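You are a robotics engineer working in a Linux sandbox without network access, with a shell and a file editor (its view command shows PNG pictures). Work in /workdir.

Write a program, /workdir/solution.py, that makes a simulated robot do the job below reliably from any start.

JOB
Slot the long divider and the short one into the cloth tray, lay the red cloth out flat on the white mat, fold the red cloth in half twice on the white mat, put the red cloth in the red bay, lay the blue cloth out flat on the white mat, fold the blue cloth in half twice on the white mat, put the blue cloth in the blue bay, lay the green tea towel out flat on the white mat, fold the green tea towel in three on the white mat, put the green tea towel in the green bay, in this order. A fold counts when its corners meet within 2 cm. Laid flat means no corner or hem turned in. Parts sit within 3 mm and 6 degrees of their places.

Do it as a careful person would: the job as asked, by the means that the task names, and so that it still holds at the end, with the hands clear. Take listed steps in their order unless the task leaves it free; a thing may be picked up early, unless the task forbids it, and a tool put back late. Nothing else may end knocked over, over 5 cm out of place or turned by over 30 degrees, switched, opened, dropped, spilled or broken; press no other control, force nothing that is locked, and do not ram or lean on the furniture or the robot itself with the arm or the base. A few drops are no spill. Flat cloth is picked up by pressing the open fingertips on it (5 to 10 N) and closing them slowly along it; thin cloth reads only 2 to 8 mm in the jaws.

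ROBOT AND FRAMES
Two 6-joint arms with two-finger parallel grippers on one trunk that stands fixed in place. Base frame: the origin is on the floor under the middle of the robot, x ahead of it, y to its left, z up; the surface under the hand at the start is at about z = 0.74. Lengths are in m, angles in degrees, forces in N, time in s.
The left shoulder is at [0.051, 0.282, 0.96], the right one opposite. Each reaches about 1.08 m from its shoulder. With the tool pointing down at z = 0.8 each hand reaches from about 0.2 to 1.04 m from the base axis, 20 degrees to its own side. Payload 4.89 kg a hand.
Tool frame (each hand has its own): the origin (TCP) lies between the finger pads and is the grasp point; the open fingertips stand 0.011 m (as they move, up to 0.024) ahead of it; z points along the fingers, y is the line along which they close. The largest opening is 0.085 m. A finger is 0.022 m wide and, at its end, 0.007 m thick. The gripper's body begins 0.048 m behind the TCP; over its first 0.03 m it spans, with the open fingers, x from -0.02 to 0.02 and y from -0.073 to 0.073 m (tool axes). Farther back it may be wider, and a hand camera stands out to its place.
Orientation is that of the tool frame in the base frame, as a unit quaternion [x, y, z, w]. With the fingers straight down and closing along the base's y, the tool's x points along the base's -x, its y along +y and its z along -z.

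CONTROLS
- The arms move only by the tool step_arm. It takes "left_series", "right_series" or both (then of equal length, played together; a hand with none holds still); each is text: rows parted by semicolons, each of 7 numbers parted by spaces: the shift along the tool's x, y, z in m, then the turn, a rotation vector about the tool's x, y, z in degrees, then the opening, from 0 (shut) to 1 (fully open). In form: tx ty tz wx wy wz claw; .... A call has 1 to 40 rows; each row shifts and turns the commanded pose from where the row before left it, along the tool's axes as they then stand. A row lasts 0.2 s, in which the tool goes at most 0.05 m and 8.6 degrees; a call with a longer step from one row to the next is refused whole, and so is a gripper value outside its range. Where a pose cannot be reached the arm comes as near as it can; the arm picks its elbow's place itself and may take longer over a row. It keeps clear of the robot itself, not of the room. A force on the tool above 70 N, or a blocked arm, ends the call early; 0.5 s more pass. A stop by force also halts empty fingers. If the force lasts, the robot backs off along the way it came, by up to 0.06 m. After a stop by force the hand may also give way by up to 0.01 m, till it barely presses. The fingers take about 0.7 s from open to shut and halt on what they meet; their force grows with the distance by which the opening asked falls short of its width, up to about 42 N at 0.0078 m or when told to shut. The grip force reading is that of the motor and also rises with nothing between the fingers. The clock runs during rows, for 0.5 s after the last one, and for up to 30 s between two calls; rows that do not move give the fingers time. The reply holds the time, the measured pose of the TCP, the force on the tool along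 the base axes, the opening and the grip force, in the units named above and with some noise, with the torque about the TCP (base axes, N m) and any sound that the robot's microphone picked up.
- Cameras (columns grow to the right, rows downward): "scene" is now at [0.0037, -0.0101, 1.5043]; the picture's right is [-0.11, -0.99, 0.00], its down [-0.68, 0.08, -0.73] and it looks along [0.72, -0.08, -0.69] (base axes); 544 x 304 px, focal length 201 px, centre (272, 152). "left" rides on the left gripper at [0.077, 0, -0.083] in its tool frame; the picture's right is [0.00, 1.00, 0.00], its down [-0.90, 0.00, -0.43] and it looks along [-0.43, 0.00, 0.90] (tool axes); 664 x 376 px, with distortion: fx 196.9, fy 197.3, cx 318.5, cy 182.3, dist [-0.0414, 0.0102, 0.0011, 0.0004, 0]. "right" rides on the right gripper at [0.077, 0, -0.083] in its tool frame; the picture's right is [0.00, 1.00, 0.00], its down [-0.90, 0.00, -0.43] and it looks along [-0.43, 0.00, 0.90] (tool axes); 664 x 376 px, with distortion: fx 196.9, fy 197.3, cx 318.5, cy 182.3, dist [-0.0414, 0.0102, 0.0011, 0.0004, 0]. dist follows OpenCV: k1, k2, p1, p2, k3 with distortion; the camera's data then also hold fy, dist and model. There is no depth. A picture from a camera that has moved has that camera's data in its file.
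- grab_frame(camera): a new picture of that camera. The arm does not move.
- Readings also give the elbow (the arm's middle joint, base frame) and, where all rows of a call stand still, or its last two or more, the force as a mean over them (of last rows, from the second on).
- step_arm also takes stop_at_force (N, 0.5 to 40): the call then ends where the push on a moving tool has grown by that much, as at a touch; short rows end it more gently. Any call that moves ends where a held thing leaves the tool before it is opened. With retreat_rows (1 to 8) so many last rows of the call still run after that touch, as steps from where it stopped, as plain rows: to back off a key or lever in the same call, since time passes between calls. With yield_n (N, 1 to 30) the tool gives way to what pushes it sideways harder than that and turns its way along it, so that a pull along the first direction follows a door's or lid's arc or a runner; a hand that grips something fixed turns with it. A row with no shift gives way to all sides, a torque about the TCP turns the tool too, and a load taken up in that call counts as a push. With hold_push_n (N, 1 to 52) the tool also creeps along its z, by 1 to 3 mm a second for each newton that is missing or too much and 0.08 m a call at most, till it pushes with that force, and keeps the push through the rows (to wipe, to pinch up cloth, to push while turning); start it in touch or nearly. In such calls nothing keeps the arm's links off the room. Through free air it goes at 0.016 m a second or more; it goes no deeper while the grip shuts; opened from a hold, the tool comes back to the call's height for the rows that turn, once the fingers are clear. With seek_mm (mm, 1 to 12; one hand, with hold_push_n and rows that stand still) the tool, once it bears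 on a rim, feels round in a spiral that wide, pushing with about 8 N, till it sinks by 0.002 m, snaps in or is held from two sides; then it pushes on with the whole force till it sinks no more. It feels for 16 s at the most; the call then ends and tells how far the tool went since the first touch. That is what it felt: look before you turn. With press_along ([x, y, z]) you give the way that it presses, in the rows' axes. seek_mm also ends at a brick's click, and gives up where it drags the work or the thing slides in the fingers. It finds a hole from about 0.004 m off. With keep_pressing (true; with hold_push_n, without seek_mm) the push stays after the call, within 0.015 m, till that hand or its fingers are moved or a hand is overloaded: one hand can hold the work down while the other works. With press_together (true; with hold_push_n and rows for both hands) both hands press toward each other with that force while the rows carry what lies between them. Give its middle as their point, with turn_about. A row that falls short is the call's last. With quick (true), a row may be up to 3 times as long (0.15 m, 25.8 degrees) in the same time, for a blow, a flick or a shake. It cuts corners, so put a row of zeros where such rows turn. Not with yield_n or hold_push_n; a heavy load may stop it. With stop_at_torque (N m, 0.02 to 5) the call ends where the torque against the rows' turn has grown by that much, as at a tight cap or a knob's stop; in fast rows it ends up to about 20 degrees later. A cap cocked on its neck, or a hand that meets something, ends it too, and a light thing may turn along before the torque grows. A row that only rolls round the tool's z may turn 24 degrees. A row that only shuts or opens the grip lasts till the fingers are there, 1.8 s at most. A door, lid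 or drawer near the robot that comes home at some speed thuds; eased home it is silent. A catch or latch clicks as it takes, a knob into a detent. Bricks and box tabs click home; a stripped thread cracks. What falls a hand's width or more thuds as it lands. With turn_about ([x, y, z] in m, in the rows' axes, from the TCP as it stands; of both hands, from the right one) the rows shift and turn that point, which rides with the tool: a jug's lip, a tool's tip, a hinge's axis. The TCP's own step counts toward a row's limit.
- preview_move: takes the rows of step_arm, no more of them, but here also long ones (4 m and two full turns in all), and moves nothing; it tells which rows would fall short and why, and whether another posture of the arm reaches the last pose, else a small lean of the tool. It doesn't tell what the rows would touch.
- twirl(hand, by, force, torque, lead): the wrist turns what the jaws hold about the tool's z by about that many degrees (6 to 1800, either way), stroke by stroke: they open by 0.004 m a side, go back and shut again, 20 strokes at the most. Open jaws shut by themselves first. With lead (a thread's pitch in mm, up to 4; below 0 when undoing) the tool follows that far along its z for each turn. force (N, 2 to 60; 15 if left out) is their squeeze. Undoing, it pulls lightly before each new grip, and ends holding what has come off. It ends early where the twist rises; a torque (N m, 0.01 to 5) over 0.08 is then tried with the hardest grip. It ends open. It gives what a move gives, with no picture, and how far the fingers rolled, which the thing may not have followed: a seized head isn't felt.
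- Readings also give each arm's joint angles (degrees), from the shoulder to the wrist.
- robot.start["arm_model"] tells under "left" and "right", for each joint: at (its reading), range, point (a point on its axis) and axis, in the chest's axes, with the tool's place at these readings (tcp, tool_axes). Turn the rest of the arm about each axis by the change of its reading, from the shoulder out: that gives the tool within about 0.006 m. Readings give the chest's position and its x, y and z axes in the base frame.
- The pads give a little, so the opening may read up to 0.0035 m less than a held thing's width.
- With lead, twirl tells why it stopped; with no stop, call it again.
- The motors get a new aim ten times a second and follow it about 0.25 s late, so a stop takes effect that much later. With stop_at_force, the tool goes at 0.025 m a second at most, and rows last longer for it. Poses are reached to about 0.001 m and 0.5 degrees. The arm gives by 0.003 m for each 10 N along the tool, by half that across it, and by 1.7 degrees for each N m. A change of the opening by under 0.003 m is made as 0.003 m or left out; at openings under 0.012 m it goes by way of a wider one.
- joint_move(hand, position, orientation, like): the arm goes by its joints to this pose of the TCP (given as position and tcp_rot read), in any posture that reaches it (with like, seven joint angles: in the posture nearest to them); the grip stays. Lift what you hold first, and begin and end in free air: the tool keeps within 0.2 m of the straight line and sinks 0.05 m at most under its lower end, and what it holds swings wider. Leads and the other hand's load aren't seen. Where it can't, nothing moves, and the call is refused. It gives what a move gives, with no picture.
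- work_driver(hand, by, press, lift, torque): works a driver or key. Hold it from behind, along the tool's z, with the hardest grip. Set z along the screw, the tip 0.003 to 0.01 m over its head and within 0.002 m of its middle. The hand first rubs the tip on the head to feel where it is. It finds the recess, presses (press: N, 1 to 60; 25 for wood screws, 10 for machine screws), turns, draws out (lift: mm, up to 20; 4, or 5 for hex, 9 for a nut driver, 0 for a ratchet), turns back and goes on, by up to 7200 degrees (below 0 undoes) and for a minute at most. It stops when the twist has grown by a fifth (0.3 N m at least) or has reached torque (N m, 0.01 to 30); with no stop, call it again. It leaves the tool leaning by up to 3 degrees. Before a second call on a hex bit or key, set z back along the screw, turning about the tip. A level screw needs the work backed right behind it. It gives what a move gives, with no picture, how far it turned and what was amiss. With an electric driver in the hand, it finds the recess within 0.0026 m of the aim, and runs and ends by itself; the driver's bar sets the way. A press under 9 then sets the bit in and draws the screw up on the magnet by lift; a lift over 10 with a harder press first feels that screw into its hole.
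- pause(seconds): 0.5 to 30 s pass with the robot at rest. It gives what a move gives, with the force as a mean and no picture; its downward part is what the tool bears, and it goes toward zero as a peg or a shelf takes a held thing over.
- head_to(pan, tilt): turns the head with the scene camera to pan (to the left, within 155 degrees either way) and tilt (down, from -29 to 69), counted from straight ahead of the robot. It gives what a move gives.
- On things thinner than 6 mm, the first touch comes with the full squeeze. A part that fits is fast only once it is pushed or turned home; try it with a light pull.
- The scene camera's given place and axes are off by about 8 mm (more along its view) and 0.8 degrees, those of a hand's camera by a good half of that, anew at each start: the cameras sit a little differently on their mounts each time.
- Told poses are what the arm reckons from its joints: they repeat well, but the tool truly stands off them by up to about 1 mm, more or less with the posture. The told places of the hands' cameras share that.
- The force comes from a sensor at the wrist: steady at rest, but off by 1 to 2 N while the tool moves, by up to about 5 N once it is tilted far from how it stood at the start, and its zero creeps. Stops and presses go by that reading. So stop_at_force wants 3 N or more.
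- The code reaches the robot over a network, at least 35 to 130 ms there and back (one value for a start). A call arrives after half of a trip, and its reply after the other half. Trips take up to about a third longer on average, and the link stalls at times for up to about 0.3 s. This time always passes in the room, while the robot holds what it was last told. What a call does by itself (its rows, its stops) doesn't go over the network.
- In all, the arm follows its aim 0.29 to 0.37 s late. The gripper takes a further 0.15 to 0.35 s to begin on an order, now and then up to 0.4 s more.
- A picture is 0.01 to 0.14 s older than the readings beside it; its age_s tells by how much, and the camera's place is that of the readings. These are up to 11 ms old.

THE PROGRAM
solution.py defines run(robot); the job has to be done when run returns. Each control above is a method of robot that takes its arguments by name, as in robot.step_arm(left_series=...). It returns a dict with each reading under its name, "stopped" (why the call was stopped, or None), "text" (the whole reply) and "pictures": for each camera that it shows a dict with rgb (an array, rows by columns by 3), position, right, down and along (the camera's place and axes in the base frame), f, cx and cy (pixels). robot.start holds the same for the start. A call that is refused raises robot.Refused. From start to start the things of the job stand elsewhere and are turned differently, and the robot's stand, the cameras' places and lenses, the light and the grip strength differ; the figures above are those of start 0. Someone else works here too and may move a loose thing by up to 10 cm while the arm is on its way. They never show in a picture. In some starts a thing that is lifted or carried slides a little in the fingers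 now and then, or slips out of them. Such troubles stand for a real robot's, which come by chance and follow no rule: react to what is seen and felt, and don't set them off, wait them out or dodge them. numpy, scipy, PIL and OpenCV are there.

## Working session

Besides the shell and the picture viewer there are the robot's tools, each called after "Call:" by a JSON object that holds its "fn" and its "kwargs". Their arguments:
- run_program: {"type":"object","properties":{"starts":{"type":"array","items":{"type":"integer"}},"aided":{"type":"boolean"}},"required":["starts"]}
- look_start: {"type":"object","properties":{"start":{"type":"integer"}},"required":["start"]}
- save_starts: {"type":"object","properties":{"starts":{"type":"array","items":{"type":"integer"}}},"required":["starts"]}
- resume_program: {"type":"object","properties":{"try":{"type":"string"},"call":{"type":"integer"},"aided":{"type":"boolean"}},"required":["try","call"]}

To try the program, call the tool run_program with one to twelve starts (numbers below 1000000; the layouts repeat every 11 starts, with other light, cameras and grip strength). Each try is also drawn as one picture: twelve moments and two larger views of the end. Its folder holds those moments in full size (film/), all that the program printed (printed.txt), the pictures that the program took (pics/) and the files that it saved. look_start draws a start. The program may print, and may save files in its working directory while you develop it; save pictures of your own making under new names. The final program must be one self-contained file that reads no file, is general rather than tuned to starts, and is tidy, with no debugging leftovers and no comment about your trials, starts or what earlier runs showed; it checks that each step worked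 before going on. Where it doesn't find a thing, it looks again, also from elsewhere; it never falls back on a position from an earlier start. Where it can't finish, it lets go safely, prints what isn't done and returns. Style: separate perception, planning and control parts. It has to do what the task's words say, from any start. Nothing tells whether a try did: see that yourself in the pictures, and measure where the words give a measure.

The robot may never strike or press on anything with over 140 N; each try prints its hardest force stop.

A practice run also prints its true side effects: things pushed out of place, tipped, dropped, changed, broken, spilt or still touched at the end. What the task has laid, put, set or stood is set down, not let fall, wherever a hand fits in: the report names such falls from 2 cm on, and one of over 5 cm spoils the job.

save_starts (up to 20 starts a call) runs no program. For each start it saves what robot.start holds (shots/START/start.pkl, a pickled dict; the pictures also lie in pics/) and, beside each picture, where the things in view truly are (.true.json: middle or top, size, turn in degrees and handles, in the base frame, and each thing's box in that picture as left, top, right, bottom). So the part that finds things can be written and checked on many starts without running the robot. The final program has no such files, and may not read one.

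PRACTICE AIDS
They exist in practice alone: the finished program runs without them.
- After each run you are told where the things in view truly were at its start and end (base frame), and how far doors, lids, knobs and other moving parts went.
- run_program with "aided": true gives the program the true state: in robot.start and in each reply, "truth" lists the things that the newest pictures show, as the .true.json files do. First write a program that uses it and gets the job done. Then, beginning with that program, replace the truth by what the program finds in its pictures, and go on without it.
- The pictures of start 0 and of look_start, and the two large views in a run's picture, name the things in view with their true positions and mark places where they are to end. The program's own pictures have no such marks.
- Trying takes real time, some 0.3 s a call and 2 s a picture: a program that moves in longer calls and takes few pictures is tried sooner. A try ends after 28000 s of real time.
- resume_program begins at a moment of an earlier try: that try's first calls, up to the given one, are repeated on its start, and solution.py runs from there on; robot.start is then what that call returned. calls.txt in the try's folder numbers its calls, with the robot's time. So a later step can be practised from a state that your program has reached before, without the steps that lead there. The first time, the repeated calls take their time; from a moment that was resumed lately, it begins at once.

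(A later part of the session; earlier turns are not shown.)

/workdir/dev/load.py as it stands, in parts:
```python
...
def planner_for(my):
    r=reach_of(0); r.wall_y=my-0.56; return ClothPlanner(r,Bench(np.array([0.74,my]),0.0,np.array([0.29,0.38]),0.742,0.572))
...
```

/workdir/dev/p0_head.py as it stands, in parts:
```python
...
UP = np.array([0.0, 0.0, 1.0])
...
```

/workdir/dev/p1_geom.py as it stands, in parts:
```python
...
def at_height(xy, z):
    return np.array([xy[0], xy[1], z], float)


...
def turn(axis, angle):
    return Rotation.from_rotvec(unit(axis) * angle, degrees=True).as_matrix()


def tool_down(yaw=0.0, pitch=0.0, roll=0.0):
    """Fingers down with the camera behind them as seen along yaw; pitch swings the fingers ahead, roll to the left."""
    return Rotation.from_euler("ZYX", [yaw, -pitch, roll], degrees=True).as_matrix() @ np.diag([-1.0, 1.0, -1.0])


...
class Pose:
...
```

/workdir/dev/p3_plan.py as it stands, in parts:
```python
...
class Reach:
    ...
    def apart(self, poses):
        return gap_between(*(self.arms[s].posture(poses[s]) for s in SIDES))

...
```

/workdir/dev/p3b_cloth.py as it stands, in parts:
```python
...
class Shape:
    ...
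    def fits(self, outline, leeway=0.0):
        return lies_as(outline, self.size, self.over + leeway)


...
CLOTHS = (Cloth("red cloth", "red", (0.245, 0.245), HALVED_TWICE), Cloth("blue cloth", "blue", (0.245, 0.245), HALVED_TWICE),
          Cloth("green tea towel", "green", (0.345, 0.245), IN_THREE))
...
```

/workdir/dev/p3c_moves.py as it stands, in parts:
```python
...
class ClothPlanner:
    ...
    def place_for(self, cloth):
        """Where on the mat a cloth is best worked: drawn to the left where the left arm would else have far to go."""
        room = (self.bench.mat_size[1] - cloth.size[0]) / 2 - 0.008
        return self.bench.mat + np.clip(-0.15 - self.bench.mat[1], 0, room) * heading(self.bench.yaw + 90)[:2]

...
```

```bash
cd /workdir; cat dev/p5_cloth.py dev/p6_job.py
```

```text
PIN_PRESS, COMB_PIN_PRESS, COMB_PRESS, SLIDE_PRESS = 14.0, 8.0, -3.0, 6.0      # below 0 the fingertips stay off the table
LEAST_OPENING = {1: 0.0006, 2: 0.0022, 3: 0.00285, 4: 0.0034}                   # what so many layers read in the jaws
THICKEST = 0.02                                                                 # what reads more is no cloth


class ClothHands:
    """What the hands do with cloth: pinch it, take it along a course, comb it and slide it."""

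    def __init__(self, hands, mover):
        self.hands, self.mover = hands, mover

    def holding(self, sides, layers=1):
        return all(LEAST_OPENING[layers] < self.hands.opening(side) < THICKEST for side in sides)

    def close_along(self, spots, push, pinch, outward):
        """The rows with which hands that touch the cloth press on it and close along it.

        The press is eased before the last squeeze, which could otherwise drive the cloth into the mat.
        """
        rows, claws = {}, np.linspace(pinch.claw, 0.1, max(3, int(pinch.claw / 0.08)))
        for side, pose in spots.items():
            sway = 0.0013 * unit(pose.R[:, 0] * [1, 1, 0])
            rises = np.diff(finger_reach(claws)) * abs(pose.R[2, 2])
            closing = [(at_height(-outward * pinch.slide / len(rises), rise), claw) for rise, claw in zip(rises, claws[1:])]
            closing += [(0 * UP, 0.1)] * 2
            rows[side] = [((push[side] - pinch.press) / ARM_STIFFNESS * UP, pinch.claw), (0 * UP, pinch.claw)]
            rows[side] += [(shift + sway * (-1) ** k, claw) for k, (shift, claw) in enumerate(closing)]
            rows[side] += [((pinch.press - 0.5) / ARM_STIFFNESS * UP - sway * (len(closing) % 2), 0.0), (0 * UP, 0.0)]
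        return rows

    def pinch(self, move, pin=None):
        """Pinches up the hold of a move, while another hand may press down at pin; True if each hand then holds cloth."""
        spots, pinch = move.rig.spots, move.hold.pinch
        push = self.mover.touch({**spots, **(pin or {})}, pinch.claw)
        for side in pin or ():
            self.hands.nudge({side: [((push[side] - PIN_PRESS) / ARM_STIFFNESS * UP, pinch.claw)]})
        self.hands.nudge(self.close_along(spots, push, pinch, move.hold.outward))
        return self.holding(spots)

    def let_go(self, sides, claw=0.6):
        away = {side: self.hands.pose(side).backed(0.06) for side in sides}
        self.hands.move({side + "_claw": claw for side in sides}, dict(rows=1), away)

    def follow(self, path, speed):
        """Takes the hands along a path; goes on with one hand if the other loses its hold. False if both have."""
        hands, first = self.hands, next(iter(path[0]))
        for _ in range(3):
            stopped = hands.move(*[dict(poses, speed=speed) for poses in path])
            if not any(self.holding([side]) for side in path[0]):
                return False
            if not stopped:
                break
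            path = path[nearest_leg([poses[first].p for poses in path], hands.pose(first).p):]
        return True

    def stretch(self, move, widest):
        """Draws the hands apart till the hem between them is taut; returns the Rig as it then is."""
        hands = self.hands
        taut = hands.move(dict(widest.poses(move.course.rise[-1]), speed=0.02), stop_at_force=3)
        return move.rig.widened(length((hands.pose("left").p - hands.pose("right").p)[:2]) - 0.004 * bool(taut))

    def lift_and_lay(self, move, widest):
        """Lifts a cloth, stretches it and lays it down; returns where it was let go and whether a hand held
        several layers, or None if it did not come up."""
        hands, rig, course = self.hands, move.rig, move.course
        if not (self.pinch(move) and self.follow(rig.path(course.rise), 0.18)):
            return self.let_go(rig.spots)
        layered = max(hands.opening(side) for side in rig.spots) > ONE_PLY
        if widest.span > rig.span + 0.004 and self.holding(rig.spots):
            rig = self.stretch(move, widest)
        self.follow(rig.path(course.fall) or move.rig.path(course.fall), 0.15)
        places = [hands.pose(side).p[:2] for side in rig.spots]
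        self.let_go(rig.spots)
        return places, layered

    def part(self, move, pin):
        """Takes a cloth along a course while the other hand presses down at pin."""
        if self.pinch(move, pin):
            self.follow(move.rig.path(move.course.rise + move.course.fall), 0.12)
        self.let_go([*move.rig.spots, *pin], 0.4)

    def scoop_and_lay(self, move, layers):
        """Scoops up an end that juts out over the table's edge and lays it down elsewhere; False if a layer was not caught."""
        hands, sides = self.hands, list(move.approach[0])

        def claws(claw):
            return {side + "_claw": claw for side in sides}

        if len(sides) == 1:
            self.mover.rest(other_side(*sides))
        self.mover.go(move.approach[0], **claws(SCOOP_CLAW))
        hands.move(*move.approach[1:-1], dict(move.approach[-1], speed=0.1), dict(rows=1))
        if all(length(hands.pose(side).p - pose.p) < 0.004 for side, pose in move.approach[-1].items()):
            hands.move(*[dict(poses, speed=0.05) for poses in move.scoop[:-1]], dict(move.scoop[-1], **claws(0.0), rows=6), dict(rows=3))
            if self.holding(sides, layers):
                self.follow(move.course, 0.12)
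                hands.move(dict(rows=1), claws(SLIP_CLAW), dict(rows=1), dict(move.slip[0], speed=0.07), move.slip[1])
                return True
        hands.move(claws(SLIP_CLAW), {side: hands.pose(side).shifted([-0.04, 0, 0]) for side in sides}, move.approach[0])
        return False

    def comb(self, comb):
        hands, push = self.hands, self.mover.touch(comb.spots, COMB_CLAW)
        count, rows = int(length(comb.stroke) / 0.008), {}
        for side in comb.spots:
            press, stroke = (COMB_PRESS, comb.stroke) if side == comb.sweeper else (COMB_PIN_PRESS, 0 * UP)
            rows[side] = [(shift, COMB_CLAW) for shift in [(push[side] - press) / ARM_STIFFNESS * UP, 0 * UP] + [stroke / count] * count]
        hands.nudge(rows, stop_at_force=25)
        hands.move({side: hands.pose(side).backed(0.06) for side in comb.spots})

    def slide(self, slide):
        hands, sides = self.hands, list(slide.path[0])
        self.mover.touch(slide.path[0], 1.0)
        legs = [{side: Pose(at_height(pose.p, hands.pose(side).p[2]), pose.R) for side, pose in poses.items()} for poses in slide.path[1:]]
        hands.move(*[dict(poses, speed=0.1) for poses in legs], dict(rows=1), hold_push_n=SLIDE_PRESS)
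        hands.move({side: hands.pose(side).raised(0.06) for side in sides})

    def fish(self, side, above, goal):
        """Feels down from a pose for cloth at an unknown height, pinches it up and lowers it at goal."""
        hands = self.hands
        self.mover.rest(other_side(side))
        self.mover.go({side: above}, **{side + "_claw": STACK_PINCH.claw})
        hands.move({side: above.raised(TABLE_Z - above.p[2])}, stop_at_force=4)
        hands.nudge(self.close_along({side: above}, {side: 4.0}, STACK_PINCH, np.zeros(2)))
        if self.holding([side]):
            way = [above.raised(0.2), goal.raised(above.p[2] + 0.2 - goal.p[2]), goal]
            self.follow([{side: self.mover.reach.lean(side, pose) or pose} for pose in way], 0.12)
        self.let_go([side], STACK_PINCH.claw)


ROUNDS = 70     # how often a cloth is looked at and handled to spread it before it is given up


class ClothHandler:
    """Spreads, folds and stows the cloths, looking after each step at what came of it."""

    def __init__(self, hands, mover, bench, tray):
        self.hands, self.mover, self.bench, self.tray = hands, mover, bench, tray
        self.reach, self.work = mover.reach, ClothHands(hands, mover)
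        self.planner, self.edge = ClothPlanner(self.reach, bench), EdgePlanner(self.reach, bench)
        self.chance = np.random.default_rng(0)
        self.waiting = list(CLOTHS)     # the cloths that are not yet in their bays
        self.expected = None            # where the cloth in work should lie
        self.pictures = []
        self.rounds = 0

    def view(self, at):
        """Takes a picture with each hand from over this place."""
        goal = {}
        for side, aside in zip(SIDES, (0.135, -0.135)):
            for pull in (0.0, 0.06, 0.12, 0.2):
                place = at + [0, aside] + pull * unit(self.reach.arms[side].base[:2] - at)
                goal[side] = self.reach.lean(side, Pose(at_height(place, self.bench.mat_z + 0.29), tool_down(0)))
                if goal[side] and length(yaw_and_tilt(goal[side].R)[1]) < 25:
                    break
        self.mover.go({s: pose or self.reach.rest_pose(s) for s, pose in goal.items()}, settle=True, left_claw=1, right_claw=1)
        self.pictures = [self.hands.look(side) for side in SIDES]

    def outline_of(self, cloth, near, layers=1):
        """The outline of a cloth outside the tray in the newest pictures, or None."""
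        to_tray = self.tray.pose.inverse()
        return find_outline(self.pictures, cloth.colour, near, self.bench.mat_z + 0.002 + LAYER * layers,
                            lambda points: abs(to_tray @ points)[..., :2].max(axis=-1) < TRAY_HALF + 0.003)

    def find(self, cloth, layers=1):
        """The outline of a cloth, looked for where it is expected, then round the mat, and at last in the tray."""
        places = [self.bench.mat + shift for shift in ([0, 0.32], [0, 0], [0, 0.5], [0.18, 0.15])]
        for at in places if self.expected is None else [self.expected] + places:
            for _ in range(3):
                self.view(at)
                outline = self.outline_of(cloth, at, layers)
                if outline is None or (outline.whole and length(outline.centre - at) < 0.13):
                    break
                at = np.maximum(outline.centre, [self.bench.edge_x + 0.08, -np.inf])
            if outline:
                self.expected = np.maximum(outline.centre, [self.bench.edge_x + 0.08, -np.inf])
                return outline
        self.fetch_from_tray(cloth)
        raise Setback(f"the {cloth.name} was not found")

    def in_the_way(self, cloth, outline, other):
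        """Whether another cloth lies where this one is worked, or touches it and so may be caught in it."""
        inside = abs(self.bench.local(other.points) - self.bench.local(self.planner.place_for(cloth))) < np.flip(cloth.size) / 2
        touching = min(length(point - outline.nearest(point)) for point in other.points[::4]) < 0.008
        return touching or inside.all(axis=1).any()

    def make_room(self, cloth, outline, others):
        """Takes another cloth that is in the way off to the left; returns whether there was one."""
        for name, other in others.items():
            park = self.bench.mat + [-0.04, 0.33 if name == self.waiting[1].name and len(others) > 1 else 0.44]
            plan = self.in_the_way(cloth, outline, other) and self.planner.parting(outline, other, park)
            if plan:
                self.work.part(*plan)
                return True
        return False

    def spread(self, cloth):
        """Lays a cloth out flat on the mat; returns its outline."""
        spreading, partings = Spreading(self.planner, cloth, self.chance), 0
        while self.rounds < ROUNDS:
            self.rounds += 1
            outline = self.find(cloth)
            others = {c.name: seen for c in self.waiting if c is not cloth and (seen := self.outline_of(c, outline.centre))}
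            if spreading.set_down and self.make_room(cloth, outline, others):
                partings += 1
                if partings > 3:
                    raise Impasse(f"the {cloth.name} is caught in another cloth and does not come free")
                continue
            step = spreading.next_step(outline, [self.tray, *others.values()])
            if step is None:
                return outline
            if isinstance(step, Comb):
                self.work.comb(step)
                continue
            if isinstance(step, Slide):
                self.work.slide(step)
            elif isinstance(step, Turnover):
                self.turn_over(cloth, outline, step.facing)
            elif laid := self.work.lift_and_lay(step, self.planner.widest(step, cloth.size[0] - 0.02)):
                spreading.lifted(*laid)
                partings = 0
            else:
                spreading.missed += step.hold.places
                continue
            self.expected = self.planner.place_for(cloth)
        raise Setback(f"the {cloth.name} does not come to lie flat")

    def present(self, cloth, outline, shape, facing, jut=JUT):
        """Slides a cloth till the side that faces this way juts out over the table's edge; returns its corners or None."""
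        corners, area = facing_first(outline.quad(), facing), outline.area
        depths = side_lengths(corners)[[3, 1]]
        for _ in range(4):
            juts = self.bench.edge_x - corners[:2, 0] - jut
            if -0.008 < juts.min() and juts.max() < 0.012:
                return as_drooping(outline, corners)
            slide = self.planner.presenting(corners, shape, jut)
            if slide is None:
                break
            self.work.slide(slide)
            self.expected = slide.end
            outline = self.find(cloth, shape.layers)
            if abs(outline.area / area - 0.98) > 0.1:
                break
            corners = undrooped(outline.quad(), depths)
        return None

    def turn_over(self, cloth, outline, facing):
        """Takes a cloth by the faces of one hem and lays it out anew."""
        corners = self.present(cloth, outline, cloth.flat, facing)
        if corners is not None:
            if move := self.edge.turning_over(corners, self.planner.place_for(cloth), cloth.size[1]):
                self.work.scoop_and_lay(move, 1)

    def fold_once(self, cloth, outline, before, fold):
        """Makes one fold in a cloth that has the shape before; returns its outline."""
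        facing = heading(fold.facing)
        for attempt in range(3):
            corners = self.present(cloth, outline, before, facing, JUT + 0.003 * attempt)
            move = corners is not None and self.edge.folding_over(corners, fold.bare)
            if not move:
                break
            self.work.scoop_and_lay(move, before.layers)
            self.expected = corners[2:].mean(axis=0) - [(0.12 + fold.bare) / 2, 0]
            outline, facing = self.find(cloth, fold.shape.layers), heading(180)
            if fold.shape.fits(outline):
                return outline
            if not before.fits(outline, 0.003):
                break
        raise Setback(f"a fold of the {cloth.name} went amiss")

    def fold(self, cloth, outline):
        """Folds a flat cloth; a square's four corners come to lie far right. Returns its outline."""
        shape = cloth.flat
        for fold in cloth.folds:
            outline, shape = self.fold_once(cloth, outline, shape, fold), fold.shape
        return outline

    def look_into_bay(self, cloth):
        """The outline of what lies of a cloth in and round its bay, seen from straight above, or None."""
        bay = self.tray.bay(cloth.colour)
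        self.pictures = self.mover.look_at("right", bay.p, [0, 20, -20, 45, -45], distance=0.3, steepness=88)
        return self.pictures and find_outline(self.pictures, cloth.colour, bay.p, bay.p[2] + 0.006)

    def fetch_from_tray(self, cloth):
        """Takes a cloth that lies in or on the tray back to the mat."""
        self.mover.rest("left")
        outline = self.look_into_bay(cloth)
        if outline and outline.area > 1.6 * np.prod(LABEL_SIZE):
            above = self.planner.over_tray(outline, self.tray.pose)
            if above is None:
                raise Impasse(f"the {cloth.name} lies badly in the tray and cannot be reached")
            self.expected = self.bench.mat
            self.work.fish("right", above, Pose(at_height(self.bench.mat, self.bench.mat_z + 0.06), above.R))

    def stow(self, cloth, outline):
        """Puts a folded cloth into its bay; a square is held near its corners, so that these stay together."""
        facing, aside, draws = (heading(0), 0.025, {0: 0.008, -90: 0.008}) if cloth.square else (heading(-90), 0.0, {90: 0.065, -90: 0.022})
        shape = cloth.folded
        for attempt in range(4):
            corners = self.present(cloth, outline, shape, facing, JUT + 0.005 * (attempt + 1))
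            if corners is None:
                break
            self.mover.rest("left")
            self.tray.look([c.colour for c in self.waiting])
            move = self.edge.into_bay(corners, aside, self.tray.bay(cloth.colour), draws)
            if move is None:
                raise Setback(f"the {cloth.colour} bay is out of reach")
            if self.work.scoop_and_lay(move, shape.layers):
                stowed = self.look_into_bay(cloth)
                if stowed and lies_in_bay(stowed, cloth, self.tray.bay(cloth.colour)):
                    return
                self.fetch_from_tray(cloth)
                break
            outline, facing = self.find(cloth, shape.layers), heading(180)
            if not shape.fits(outline, 0.003):
                break
        raise Setback(f"the {cloth.name} did not come to lie folded in its bay")

    def put_away(self, cloth):
        """Spreads, folds and stows one cloth, beginning anew where a step goes amiss."""
        self.expected, self.rounds, troubles = None, 0, []
        while self.rounds < ROUNDS and len(troubles) < 10:
            try:
                self.stow(cloth, self.fold(cloth, self.spread(cloth)))
                return self.waiting.remove(cloth)
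            except Impasse:
                raise
            except Setback as setback:
                troubles.append(setback)
                self.regroup(setback)
        raise troubles[-1]

    def regroup(self, setback):
        low = [side for side in SIDES if self.hands.pose(side).p[2] < TABLE_Z + 0.12 or self.hands.claw[side] < 0.1]
        if low:
            self.work.let_go(low)


# ======================================================================================
# The job
# ======================================================================================

def run(robot):
    hands = Hands(robot)
    chest = np.array(robot.start["chest position"])
    mover = Mover(hands, Reach({side: ArmModel(robot.start["arm_model"][side], chest) for side in SIDES}))
    to_do = [f"slot in the {divider.name}" for divider in DIVIDERS]
    to_do += [f"lay out, fold and stow the {cloth.name}" for cloth in CLOTHS]
    try:
        bench = survey(hands, mover)
        tray = Tray(mover, bench)
        dividers, cloths = DividerHandler(hands, mover, bench, tray), ClothHandler(hands, mover, bench, tray)
        for divider in DIVIDERS:
            dividers.slot(divider)
            to_do.pop(0)
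        for cloth in CLOTHS:
            cloths.put_away(cloth)
            to_do.pop(0)
    except Setback as setback:
        print(f"Stopped because {setback}. Not done: {'; '.join(to_do)}.")
    try:
        mover.rest(*SIDES)
    except Setback as setback:
        print(f"The hands stay where they are because {setback}.")
```

```bash
cd /workdir; cat dev/p3c_rim.py dev/p3d_strategy.py dev/p4_ctl.py dev/p4b_mover.py
```

```text
# --- Cloth taken by its faces at the table's edge -----------------------------------

JUT = 0.025                             # how far cloth is slid out over the table's edge
SCOOP_CLAW, SLIP_CLAW = 0.5, 0.23


@dataclass
class Clasp:
    """How a hand takes cloth by its faces: the fingers swung left by splay in its plane, the camera to one side."""
    side: str
    splay: float
    camera: float

    def attitude(self, yaw, pitch):
        """For cloth that runs from the fingers along yaw and down by pitch."""
        return turn(UP, yaw) @ swung((90 - pitch, 0)) @ turn([1, 0, 0], self.splay) @ tool_down(self.camera)

    def pose(self, tip, yaw, pitch, claw=0.0):
        """The pose in which the tip of the lower finger is at this place."""
        R = self.attitude(yaw, pitch)
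        return Pose(tip - finger_reach(claw) * R[:, 2] + np.sign(R[2, 1]) * claw * MAX_OPENING / 2 * R[:, 1], R)


@dataclass
class EdgeMove:
    """The hands' poses that bring the lower fingers under a jutting end, scoop it up, lay it down and slip off it."""
    approach: list
    scoop: list
    course: list
    slip: list

    @classmethod
    def of(cls, tracks):
        poses = [dict(zip(tracks, both)) for both in zip(*tracks.values())]
        return cls(poses[:4], poses[4:7], poses[7:-2], poses[-2:])


class EdgePlanner:
    """Plans folds, turns and the way into a bay for cloth whose near end juts out over the table's edge."""

    # Ways of a hand: how far ahead and how high as shares of its whole run, and the share of its whole swing.
    ARC = ((0.04, 0.115, 0.1), (0.2, 0.276, 0.35), (0.42, 0.386, 0.6), (0.6, 0.368, 0.75), (0.8, 0.248, 0.9), (0.94, 0.1, 0.98))
    LOOP = ((0.07, 0.2, 0.25), (0.07, 0.55, 0.5), (-0.05, 0.85, 0.6), (-0.2, 0.85, 0.65), (-0.2, 0.53, 0.65), (0.05, 0.52, 0.7),
            (0.35, 0.48, 0.8), (0.6, 0.27, 0.9), (0.85, 0.06, 1.0))

    def __init__(self, reach, bench):
        self.reach, self.bench = reach, bench

    def can_take(self, side, poses):
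        """Whether the arm can take all these poses with nothing but its fingers near the table."""
        for pose in poses:
            posture = self.reach.arms[side].posture(pose)
            x, _, z = posture.balls[5:-1].T
            room = np.hypot(np.maximum(self.bench.edge_x - x, 0), np.maximum(z - TABLE_Z, 0)) - posture.radii[5:-1]
            if room.min() < 0.002 or not self.reach.fits(side, pose):
                return False
        return True

    def scooping(self, clasp, end, yaw):
        """(pitch, place of the shut fingertips, poses) for scooping up the end at this place, or None.

        The lower finger rises close to the table and draws back a little, for it would push a hem over if it went ahead.
        """
        for pitch in range(10, 45, 5):
            x = self.bench.edge_x - 0.002 - 0.011 * abs(clasp.attitude(yaw, pitch)[0, 0])
            poses = [clasp.pose(np.array([x - back, end[1], TABLE_Z + up]), yaw, pitch + steeper, claw)
                     for back, up, steeper, claw in ((0.03, 0.09, 25, SCOOP_CLAW), (0.045, 0.02, 0, SCOOP_CLAW),
                                                     (0.04, -0.028, 0, SCOOP_CLAW), (0.0, -0.028, 0, SCOOP_CLAW),
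                                                     (0.003, -0.008, 0, SCOOP_CLAW), (0.003, 0.001, 0, SCOOP_CLAW),
                                                     (0.003, 0.003, 0, 0.0))]
            if self.can_take(clasp.side, poses):
                return pitch, np.array([x - 0.003, end[1]]), poses
        return None

    def carrying(self, side, near, far, way, least):
        """(cost, poses) for one hand to scoop up a place of the near end and lay it on another, pitched by least or more."""
        yaw, ahead, z = bearing(far - near), unit(far - near), self.bench.mat_z
        for splay in range(-45, 46, 15):
            clasp = Clasp(side, splay, 90 if side == "right" else -90)

            def steepest(place, up, most):
                for pitch in np.arange(most, min(most, least) - 1, -5):
                    R = clasp.attitude(yaw, pitch)
                    low = 0.007 + 0.011 * abs(R[2, 0]) + 0.014 * abs(R[2, 1]) * (pitch > 90)
                    pose = clasp.pose(at_height(place, z + max(up, low)), yaw, pitch)
                    if self.can_take(side, [pose]):
                        return pitch, pose
                return None

            if scoop := self.scooping(clasp, near, yaw):
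                low, start, poses = scoop
                run = far - near - (start - near) * 2
                if (landed := steepest(start + run, 0.0, 125)) and (off := steepest(far + 0.019 * ahead, 0.0, landed[0])):
                    swing = max(landed[0], 105) - low
                    course = [steepest(start + share * run, 0.008 + up * length(run), low + swung * swing) for share, up, swung in way]
                    away = self.reach.lean(side, off[1].raised(0.06))
                    if all(course) and away:
                        yield (((low - 10) / 20) ** 2 + ((125 - landed[0]) / 25) ** 2 + (splay / 45) ** 2,
                               poses + [pose for _, pose in course + [landed, off]] + [away])

    def taking_over(self, corners, middle, along, way, least):
        """The EdgeMove with which both hands lay the near hem round this middle and along this direction, or None."""
        near, half = (corners[0] + corners[1]) / 2, (corners[1] - corners[0]) / 2
        span = length(half) - 0.018
        options = itertools.product(*(self.carrying(side, near + aside * unit(half), middle + aside * unit(along), way, least)
                                      for side, aside in zip(SIDES, (-span, span))))
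        for (_, left), (_, right) in sorted(options, key=lambda both: both[0][0] + both[1][0]):
            if all(self.reach.apart(dict(zip(SIDES, both))) > 0.022 for both in zip(left, right)):
                return EdgeMove.of({"left": left, "right": right})
        return None

    def folding_over(self, corners, bare):
        """The EdgeMove that lays the near end of a cloth down this far from its far end, or None."""
        middle = (corners[2] + corners[3]) / 2 - bare * unit(corners[2] + corners[3] - corners[0] - corners[1])
        return self.taking_over(corners, middle, corners[2] - corners[3], self.ARC, 85)

    def turning_over(self, corners, centre, depth):
        """The EdgeMove that lifts a cloth by its near hem and draws it, upside down, up over the table's edge; or None."""
        ahead = heading(self.bench.yaw)[:2]
        return self.taking_over(corners, centre + (depth / 2 - 0.008) * ahead, -left_of(ahead), self.LOOP, 55)

    def laying_in(self, clasp, end, yaw, pitch, hang, drag):
        """The poses that let cloth which hangs from the fingers touch down and draw it out flat up to this end."""
        way = [(hang + drag - 0.008, hang + PLATE_HEIGHT + 0.02), (hang + drag - 0.008, hang + 0.004)]
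        way += [(hang * (share - 0.35 * min(share, 1 - share)) + drag * share ** 2, hang * share) for share in (0.7, 0.35)]
        poses = [clasp.pose(end + run * heading(yaw) + height * UP, yaw, pitch) for run, height in way + [(0.0, 0.018)]]
        poses += [poses[-1].backed(0.03), poses[-1].backed(0.04).raised(0.06)]
        return [self.reach.lean(clasp.side, pose, 0.006) or pose for pose in poses[:2]] + poses[2:]

    def into_bay(self, corners, aside, bay, draws):
        """The EdgeMove that takes a cloth, held this far left of its middle, to a bay, or None.

        draws gives, for each bearing in which it may come to run from the fingers, how far it is dragged there.
        """
        near_left, near_right, far_right, far_left = corners
        middle, run = (near_left + near_right) / 2, (far_left + far_right - near_left - near_right) / 2
        near, yaw, options = middle + aside * left_of(unit(run)), bearing(run), []
        for splay, camera in itertools.product(range(-45, 46, 15), (-90, 90)):
            clasp = Clasp("right", splay, camera)
            if scoop := self.scooping(clasp, near, yaw):
                options += [(((scoop[0] - 10) / 25) ** 2 + (splay / 45) ** 2 + ((pitch - 60) / 25) ** 2 + rank, clasp, scoop, draw, pitch)
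                            for pitch in (60, 70, 80, 90) for rank, draw in enumerate(draws)]
        for _, clasp, (low, start, poses), draw, pitch in sorted(options, key=lambda option: option[0]):
            hang = length(run) - length(start - near)
            lying = bay @ Pose(np.zeros(3), turn(UP, draw))
            fall = self.laying_in(clasp, lying @ [length(run) / 2 - hang + 0.008, aside, 0], bearing(lying.R[:, 0]), pitch, hang, draws[draw])
            rise = [clasp.pose(at_height(start + ahead * run, TABLE_Z + up), yaw, tilt) for ahead, up, tilt in
                    ((0.08, 0.35 * hang, low + 15), (0.3, 0.9 * hang, 60), (0.45, hang + PLATE_HEIGHT + 0.025, 65))]
            if self.can_take("right", rise + fall):
                idle = {"left": self.reach.rest_pose("left")}
                way = self.reach.way(dict(idle, right=rise[-1]), {"right": fall[0]}, 0.02)
                if way:
                    return EdgeMove.of({"right": poses + rise + [point["right"] for point in way] + fall[1:]})
        return None


# --- Spreading -----------------------------------------------------------------------

NEARLY_FLAT, FLAT = 0.78, 0.93      # shares of a cloth's area that its outline covers
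HEM_DRAWS = {0: 0.0, 25: 0.7, -25: 0.7, -90: 0.9, 90: 1.0, 180: 1.0}
CORNER_DRAWS = {-90: 0.0, -60: 0.3, -120: 0.3, 90: 0.5, 0: 0.8}


@dataclass
class Turnover:
    """A cloth is taken by the faces of the hem that looks this way, and is laid out upside down."""
    facing: np.ndarray


class Spreading:
    """Chooses, round by round, what is done next to a cloth that does not yet lie flat in its place."""

    def __init__(self, planner, cloth, chance):
        self.planner, self.cloth, self.chance = planner, cloth, chance
        self.history = []       # how open the cloth lay in each round
        self.stale = 0          # rounds since it last lay more open
        self.set_down = []      # where the hands last let go of it
        self.missed = []        # where pinches have caught nothing since then
        self.layered = False    # whether a hand then held several layers
        self.remedies = 0       # how many remedies were tried on its flaws since they last grew less
        self.flawed = np.inf    # the summed depth of those flaws
        self.shifts = 0

    def lifted(self, places, layered):
        self.set_down, self.layered = places, layered
        self.missed, self.remedies, self.flawed, self.shifts = [], 0, np.inf, 0

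    def next_step(self, outline, others):
        """A Move, Turnover, Comb or Slide, or None if the cloth lies flat on the mat; others are the things to keep clear of."""
        cloth, planner, openness = self.cloth, self.planner, self.cloth.openness(outline)
        self.stale = 0 if openness > max(self.history[-3:], default=0.0) + 0.03 else self.stale + 1
        self.history.append(openness)
        corners = outline.quad()
        askew, centre = planner.askew(corners, cloth), planner.place_for(cloth)
        if openness < NEARLY_FLAT:
            return self.lift(outline, others)
        if abs(askew) > 30 and not cloth.square:
            return planner.shifting(corners, centre, askew) or self.lift(outline, others)
        leeway = np.interp(sum(past > FLAT - 0.03 for past in self.history), [10, 28], [0, 0.005])
        flaws = find_flaws(outline, cloth.size, leeway)
        if flaws or openness < FLAT - 4 * leeway:
            return self.remedy(outline, flaws) or self.lift(outline, others)
        if planner.bench.on_mat(outline.points, 0.002 + 0.003 * self.shifts).all():
            return None
        self.shifts += 1
        return self.shifts < 4 and planner.shifting(corners, centre, askew) or self.lift(outline, others)

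    def remedy(self, outline, flaws):
        """The next way to undo the deepest flaw that pinches no new crease into the cloth, or None."""
        flawed = sum(flaw.depth for flaw in flaws)
        if flawed < self.flawed - 0.012:
            self.remedies, self.flawed = 0, flawed
        for remedy in self.order()[self.remedies:] if flaws else ():
            self.remedies += 1
            if step := remedy(outline, sorted(flaws, key=lambda flaw: -flaw.depth)):
                return step
        return None

    def order(self):
        return self.turnover, self.overhang, self.comb, self.turnover

    def turnover(self, outline, flaws):
        """The Turnover by the soundest hem that lets the deepest flaw trail over the table's edge, or None."""
        corners, options = outline.quad(), []
        for side, end in zip(corners, np.roll(corners, -1, axis=0)):
            facing = -left_of(unit(end - side))
            spin = abs(wrap(bearing(facing) - 180))
            leads = [unit(flaw.at - outline.centre) @ facing for flaw in flaws]
            held = max(flaw.depth * (lead > 0.3) for flaw, lead in zip(flaws, leads))
            if leads[0] < -0.3 and held < 0.026 and (self.cloth.square or spin < 35):
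                options.append((held / 0.015 + spin / 180, Turnover(facing)))
        return min(options, key=lambda option: option[0])[1] if options else None

    def overhang(self, outline, flaws):
        return self.planner.overhanging(outline.quad(), self.cloth, flaws[0])

    def comb(self, outline, flaws):
        return self.planner.combing(outline, flaws[0])

    def holds(self, outline, others):
        """The holds worth trying; the longer the cloth has not opened, the more chance has a say in their promise."""
        cloth, openness = self.cloth, self.history[-1]
        heaped = openness < 0.33 or not self.planner.bench.on_mat(outline.centre, 0.02)
        pinch = DEEP_PINCH if len(self.missed) > 1 else HEM_PINCH
        if self.layered and self.stale and not self.missed and self.chance.random() < 0.5:
            pinch = TOP_PINCH
        holds = corner_holds(outline, cloth, 1.0 if heaped else 0.02 * (1 + self.stale * (openness < NEARLY_FLAT)))
        holds += hem_holds(outline, cloth, pinch) if self.set_down or not heaped else []
        for hold in holds:
            def among(places):
                return [any(length(place - other) < 0.04 for other in places) for place in hold.places]

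            hold.promise *= 0.15 ** all(among(self.set_down)) * 0.5 ** sum(among(self.missed))
            room = min(length(place - other.nearest(place)) for place in hold.places for other in others)
            hold.promise *= np.interp(room, [0.0, 0.03, 0.055], [0.002, 0.02, 1.0])
            hold.promise *= 0.5 if openness > NEARLY_FLAT and hold.drop > cloth.size[1] else 1.0
            hold.promise *= np.exp(self.chance.normal(0, 0.1 + 0.1 * min(self.stale, 8)))
        return sorted(holds, key=lambda hold: -hold.promise)

    def courses(self, hold, outline):
        draws = HEM_DRAWS if hold.kind == "hem" else CORNER_DRAWS
        return list(self.planner.laying(hold, outline.centre, self.planner.place_for(self.cloth), draws))

    def lift(self, outline, others):
        """The Move that promises most for lifting the cloth and laying it out anew."""
        best, worth = None, 0.0
        for hold in self.holds(outline, others):
            if hold.promise <= worth:
                break
            move = self.planner.fit(hold, self.courses(hold, outline), tries=2)
            if move and hold.promise * np.exp(-0.3 * move.cost) > worth:
                best, worth = move, hold.promise * np.exp(-0.3 * move.cost)
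        if best is None:
            raise Setback(f"no hold on the {self.cloth.name} is within reach")
        return best

# ======================================================================================
# Control
# ======================================================================================

ROW_SHIFT, ROW_TURN, ROW_TIME, MAX_ROWS = 0.048, 8.4, 0.2, 40
ARM_STIFFNESS = 3300.0      # N for each m that the tool is pressed down


class Hands:
    """The two arms: turns poses into rows, plays them and keeps the newest readings."""

    def __init__(self, robot):
        self.robot = robot
        self.state = dict(robot.start)
        self.claw = {s: min(1.0, self.opening(s) / MAX_OPENING) for s in SIDES}
        self.mount = {s: None for s in SIDES}

    def pose(self, side):
        return Pose(np.array(self.state[side + "_position"], float),
                    Rotation.from_quat(self.state[side + "_tcp_rot"]).as_matrix())

    def poses(self):
        return {side: self.pose(side) for side in SIDES}

    def opening(self, side):
        return float(self.state[side + "_opening"])

    def force(self, side):
        return np.array(self.state[side + "_force"], float)

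    def torque(self, side):
        return np.array(self.state[side + "_ft_torque"], float)

    def call(self, control, **arguments):
        try:
            reply = getattr(self.robot, control)(**arguments)
        except self.robot.Refused as refusal:
            raise Setback(f"the robot refused a move: {refusal}") from None
        self.state.update(reply)
        return reply

    def look(self, camera):
        return Picture(self.call("grab_frame", camera=camera)["pictures"][camera], self.mount.get(camera))

    def wait(self, seconds):
        self.call("pause", seconds=seconds)

    def play(self, tracks, **options):
        """Plays, for each hand, a list of (pose, claw) with one entry a row; returns why it stopped, or None."""
        rows = {}
        for side, track in tracks.items():
            here, rows[side] = self.pose(side), []
            for pose, claw in track:
                step = here.inverse() @ pose
                spin = Rotation.from_matrix(step.R).as_rotvec(degrees=True)
                rows[side].append(" ".join(f"{v:.5f}" for v in (*step.p, *spin, np.clip(claw, 0, 1))))
                here = pose
        count = len(next(iter(rows.values())))
        for first in range(0, count, MAX_ROWS):
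            series = {side + "_series": "; ".join(r[first:first + MAX_ROWS]) for side, r in rows.items()}
            reply = self.call("step_arm", **series, **options)
            for side, track in tracks.items():
                self.claw[side] = track[min(first + MAX_ROWS, count) - 1][1]
            if reply["stopped"]:
                return reply["stopped"]
        return None

    def move(self, *legs, **options):
        """Moves through legs; each is a dict of a pose and a claw ("left", "left_claw", ...), "speed" or "rows"."""
        sides = [s for s in SIDES if any(s in leg or s + "_claw" in leg for leg in legs)]
        here = {s: (self.pose(s), self.claw[s]) for s in sides}
        tracks = {s: [] for s in sides}
        stride = 2.9 if options.get("quick") else 1.0
        for leg in legs:
            goal = {s: (leg.get(s, here[s][0]), leg.get(s + "_claw", here[s][1])) for s in sides}
            shift = min(ROW_SHIFT * stride, leg.get("speed", 1.0) * ROW_TIME)
            count = max(leg.get("rows", 1), *(int(np.ceil(max(
                length(goal[s][0].p - here[s][0].p) / shift,
                here[s][0].angle_to(goal[s][0]) / (ROW_TURN * stride)))) for s in sides))
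            for s in sides:
                (a, claw_a), (b, claw_b) = here[s], goal[s]
                tracks[s] += [(a.towards(b, k / count), claw_a + (claw_b - claw_a) * k / count)
                              for k in range(1, count + 1)]
            here = goal
        return self.play(tracks, **options)

    def nudge(self, steps, **options):
        """Plays, for each hand, rows of (shift in the base frame, claw), counted from the commanded pose."""
        tracks = {}
        for side, rows in steps.items():
            shifts = np.cumsum([shift for shift, _ in rows], axis=0)
            tracks[side] = [(self.pose(side).shifted(shift), claw) for shift, (_, claw) in zip(shifts, rows)]
        return self.play(tracks, **options)


class Mover:
    """Planned motion of the hands through free air."""

    def __init__(self, hands, reach):
        self.hands, self.reach = hands, reach

    def legs(self, goal, start=None, **extra):
        points = self.reach.route(start or self.hands.poses(), goal)
        if points is None:
            raise Setback("there is no free way for the hands")
        return [dict(point, **extra) for point in points]

    def go(self, goal, settle=False, **extra):
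        stopped = self.hands.move(*self.legs(goal, **extra), *[dict(rows=2)] * settle)
        if stopped:
            raise Setback(f"a move was cut short: {stopped}")

    def rest(self, *sides):
        self.go({side: self.reach.rest_pose(side) for side in sides})

    def look_at(self, side, target, bearings, **how):
        """A list with a picture of the target from this hand, or an empty one if it has no place to look from."""
        pose = self.reach.viewpoint(side, target, bearings, self.hands.pose(other_side(side)), **how)
        if pose is None:
            return []
        self.go({side: pose}, settle=True, **{side + "_claw": 1.0})
        return [self.hands.look(side)]

    def touch(self, spots, claw, slack=0.0):
        """Brings the fingertips down on their spots, whose height may be off by slack; returns how hard each hand then presses."""
        hands, still = self.hands, np.zeros(3)
        above = {s: self.reach.lean(s, pose.backed(0.05).raised(0.04), 0.004) or pose.backed(0.05) for s, pose in spots.items()}
        if len(spots) == 1:
            self.rest(other_side(*spots))
        hands.move(*self.legs(above, **{s + "_claw": claw for s in spots}), {s: p.backed(0.05) for s, p in spots.items()},
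                   dict({s: p.raised(0.012 + slack) for s, p in spots.items()}, speed=0.12), dict(rows=4))
        zero = {s: hands.force(s)[2] for s in spots}
        sink = {s: spots[s].p - hands.pose(s).p + (slack + 0.0001) * UP for s in spots}
        for _ in range(5 + int(2000 * slack)):
            hands.nudge({s: [(0.7 * sink[s], claw), (0.3 * sink[s], claw)] + [(still, claw)] * 3 for s in spots})
            push = {s: hands.force(s)[2] - zero[s] for s in spots}
            sink = {s: -0.001 * UP * (push[s] < 1.0) for s in spots}
            if min(push.values()) >= 1.0:
                break
        return push


def mat_views(hands, mover, bench):
    """Pictures of the mat from several sides and heights, for each hand."""
    reach, views = mover.reach, {side: [] for side in SIDES}
    mover.rest("left")
    for side in SIDES[::-1]:
        base = reach.arms[side].base[:2]
        out = unit(bench.mat - base)
        radius = min(length(bench.mat - base) - 0.02, 0.82)
        for yaw, height, tilt, back, aside in ((-115, 0.30, 0, 0, 0), (-45, 0.13, 0, 0, -0.12), (-20, 0.15, 0, 0, 0.12),
                                               (20, 0.26, 28, 0.1, 0), (115, 0.2, 0, 0, 0)):
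            place = at_height(base + (radius - back) * out + [0, aside], bench.mat_z + height)
            pose = reach.lean(side, Pose(place, tilted(reach.outward(side, place) + yaw, tilt * out)))
            if pose:
                mover.go({side: pose}, settle=True, **{side + "_claw": 1.0})
                views[side].append(hands.look(side))
        mover.rest(side)
    return views


def survey(hands, mover):
    """Finds the mat from high above, then calibrates the hands' cameras on it; returns the Bench."""
    for aside in (None, 0.0, -0.12, 0.12):
        if aside is not None:
            mover.go({side: Pose(np.array([0.55, aside + y, 1.1]), tool_down(0)) for side, y in zip(SIDES, (0.15, -0.2))})
        bench = find_mat([hands.look(side) for side in SIDES])
        if bench is None:
            continue
        mover.reach.wall_y = bench.mat[1] - WALL_FROM_MAT
        mounts, bench, misfit = calibrate(mat_views(hands, mover, bench), bench)
        if misfit < 0.001:
            hands.mount = mounts
            mover.reach.wall_y = bench.mat[1] - WALL_FROM_MAT
            return bench
    raise Setback("the white mat was not found")
```

```bash
cd /workdir; cat dev/load.py; cat > /tmp/t40.py <<'EOF'
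exec(open('/workdir/dev/load.py').read())
for my in (-0.03,-0.08,-0.18,-0.28,-0.38):
    P=planner_for(my); G=CLOTHS[2]; g=P.place_for(G); R=P.reach
    print('my',my,'g',g)
    for spin in (0,30,60,90,-30,-60,-90):
        c=np.array([0.70,max(g[1],my+0.04)]); out=[]
        for half in (0.095,0.07,0.12):
            off=turn(UP,spin)@np.array([0,half,0]); best=(-1,None)
            for yl,yr in itertools.product((90,270,0,180),repeat=2):
                ps={'left':Pose(at_height(c,0.755)+off,tool_down(yl+spin)),'right':Pose(at_height(c,0.755)-off,tool_down(yr+spin))}
                if all(R.fits(s,p) for s,p in ps.items()):
                    a=R.apart(ps)
                    if a>best[0]: best=(round(a,3),yl,yr)
            out.append(best)
        print('  ',spin,out)
EOF
python /tmp/t40.py
```

```text
import sys, os, pickle, json, glob
PARTS=sorted(glob.glob('/workdir/dev/p[0-9]*.py'))
for f in PARTS: exec(compile(open(f).read(),f,'exec'))
np.set_printoptions(precision=3,suppress=True,linewidth=200)
def start(i): return pickle.load(open(f'/workdir/shots/{i}/start.pkl','rb'))
def shot(path,mount=True):
    path=path.rsplit('.',1)[0]
    d=pickle.load(open(path+'.pkl','rb')); d['cam']['rgb']=cv2.imread(path+'.png')[...,::-1].copy()
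    p=Picture(d['cam'],Pose(*d['mount']) if mount and d.get('mount') is not None else None); p.truth={t['name']:t for t in d['truth'] or []}; p.state=d['state']; p.name=path
    return p
def tile(ims,cols):
    H=max(i.shape[0] for i in ims);W=max(i.shape[1] for i in ims)
    ims=[cv2.copyMakeBorder(i,0,H-i.shape[0]+2,0,W-i.shape[1]+2,0) for i in ims]
    while len(ims)%cols: ims.append(ims[0]*0)
    return np.vstack([np.hstack(ims[r:r+cols]) for r in range(0,len(ims),cols)])
def truths(i):
    T={}
    for f in glob.glob(f'/workdir/shots/{i}/pics/*.true.json'):
        d=json.load(open(f)); d=d if isinstance(d,list) else d.get('things',d)
        for t in d: T[t['name']]=t
    return T
def reach_of(i):
    st=start(i); r=Reach({h:ArmModel(st['arm_model'][h],np.array(st['chest position'])) for h in SIDES}); r.wall_y=truths(i)['white mat']['top'][1]-0.56; return r
def events(path):
    out=[]
    if not os.path.exists(path+'/events.pkl'): return out
    with open(path+'/events.pkl','rb') as f:
        try:
            while True:
                e=pickle.load(f); e['T']={t['name']:t for t in e['truth'] or []}; out.append(e)
        except EOFError: pass
    return out
NAMES={'red':'red cloth','blue':'blue cloth','green':'green tea towel'}
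def own(e,c=None): return np.array(e['T'][NAMES[c or e['colour']]]['own_corners'])
def opn(e,c=None): return e['T'][NAMES[c or e['colour']]]['lies_open']
def topz(e,c=None): return e['T'][NAMES[c or e['colour']]]['top_z']
def runs(r): return sorted(glob.glob(f'/workdir/runs/{r}_start*'),key=lambda p:int(p.split('start')[1]))
def dataset(*names):
    D=sum((pickle.load(open(f'/workdir/sets/{n}.pkl','rb')) for n in names),[])
    for d in D:
        g=Grid(d['centre'],0.3,0.001); d['o']=Outline(np.unpackbits(d['mask']).reshape(600,600)>0,g,d['whole'])
        d['C']=next(c for c in CLOTHS if c.colour==d['colour'])
    return D
def planner_for(my):
    r=reach_of(0); r.wall_y=my-0.56; return ClothPlanner(r,Bench(np.array([0.74,my]),0.0,np.array([0.29,0.38]),0.742,0.572))
def rect(c,sx,sy,yaw=0): return np.asarray(c)+(np.array([[1,1],[-1,1],[-1,-1],[1,-1]])*[sx/2,sy/2])@turn(UP,yaw)[:2,:2].T
def outline_of(poly):
    g=Grid(poly.mean(0),0.3,0.001); m=np.zeros((600,600),np.uint8); cv2.fillPoly(m,[np.round(g.to_pixels(poly)).astype(np.int32)],1); return Outline(m>0,g,True)
my -0.03 g [ 0.74 -0.03]
   0 [(0.087, 180, 90), (0.043, 270, 0), (0.136, 270, 90)]
   30 [(0.086, 270, 90), (0.043, 270, 0), (0.127, 180, 90)]
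   60 [(0.037, 270, 90), (-0.0, 270, 90), (0.079, 180, 180)]
   90 [(-0.004, 90, 90), (-0.047, 90, 90), (0.043, 90, 90)]
   -30 [(0.083, 180, 90), (0.043, 270, 0), (0.124, 180, 90)]
   -60 [(0.034, 180, 180), (-0.003, 180, 180), (0.077, 90, 90)]
   -90 [(-0.006, 180, 180), (-0.049, 90, 90), (0.042, 90, 90)]
my -0.08 g [ 0.74 -0.08]
   0 [(0.087, 180, 90), (0.043, 270, 0), (0.136, 270, 90)]
   30 [(0.079, 180, 90), (0.042, 270, 0), (0.121, 270, 90)]
   60 [(0.031, 270, 90), (-0.006, 270, 90), (0.074, 270, 90)]
   90 [(-0.008, 180, 180), (-0.052, 90, 90), (0.04, 90, 90)]
   -30 [(0.087, 180, 90), (0.043, 270, 0), (0.131, 270, 90)]
   -60 [(0.04, 180, 180), (0.003, 180, 180), (0.082, 180, 180)]
   -90 [(-0.002, 90, 90), (-0.044, 90, 90), (0.045, 90, 90)]
my -0.18 g [ 0.74 -0.17]
   0 [(0.087, 180, 90), (0.043, 270, 0), (0.136, 270, 90)]
   30 [(0.066, 270, 90), (0.029, 180, 90), (0.107, 270, 90)]
   60 [(0.019, 270, 90), (-0.019, 270, 90), (0.063, 270, 90)]
   90 [(-0.014, 180, 180), (-0.061, 180, 180), (0.035, 180, 180)]
   -30 [(0.087, 0, 90), (0.043, 270, 0), (0.136, 270, 90)]
   -60 [(0.051, 270, 90), (0.014, 270, 90), (0.093, 270, 90)]
   -90 [(-1, None), (-0.035, 180, 180), (-1, None)]
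my -0.28 g [ 0.74  -0.271]
   0 [(0.087, 180, 90), (0.043, 270, 0), (0.136, 270, 90)]
   30 [(0.052, 270, 90), (0.015, 180, 180), (0.093, 270, 90)]
   60 [(0.007, 270, 90), (-0.033, 180, 180), (0.052, 180, 180)]
   90 [(-0.017, 90, 0), (-0.066, 90, 270), (0.033, 90, 0)]
   -30 [(0.087, 0, 90), (0.043, 270, 0), (0.136, 270, 90)]
   -60 [(-1, None), (-1, None), (-1, None)]
   -90 [(-1, None), (-1, None), (-1, None)]
my -0.38 g [ 0.74 -0.37]
   0 [(-1, None), (-1, None), (0.126, 270, 90)]
   30 [(0.037, 180, 180), (-1, None), (0.079, 90, 90)]
   60 [(-0.004, 180, 180), (-1, None), (0.043, 180, 180)]
   90 [(-1, None), (-1, None), (-1, None)]
   -30 [(-1, None), (-1, None), (-1, None)]
   -60 [(-1, None), (-1, None), (-1, None)]
   -90 [(-1, None), (-1, None), (-1, None)]
```

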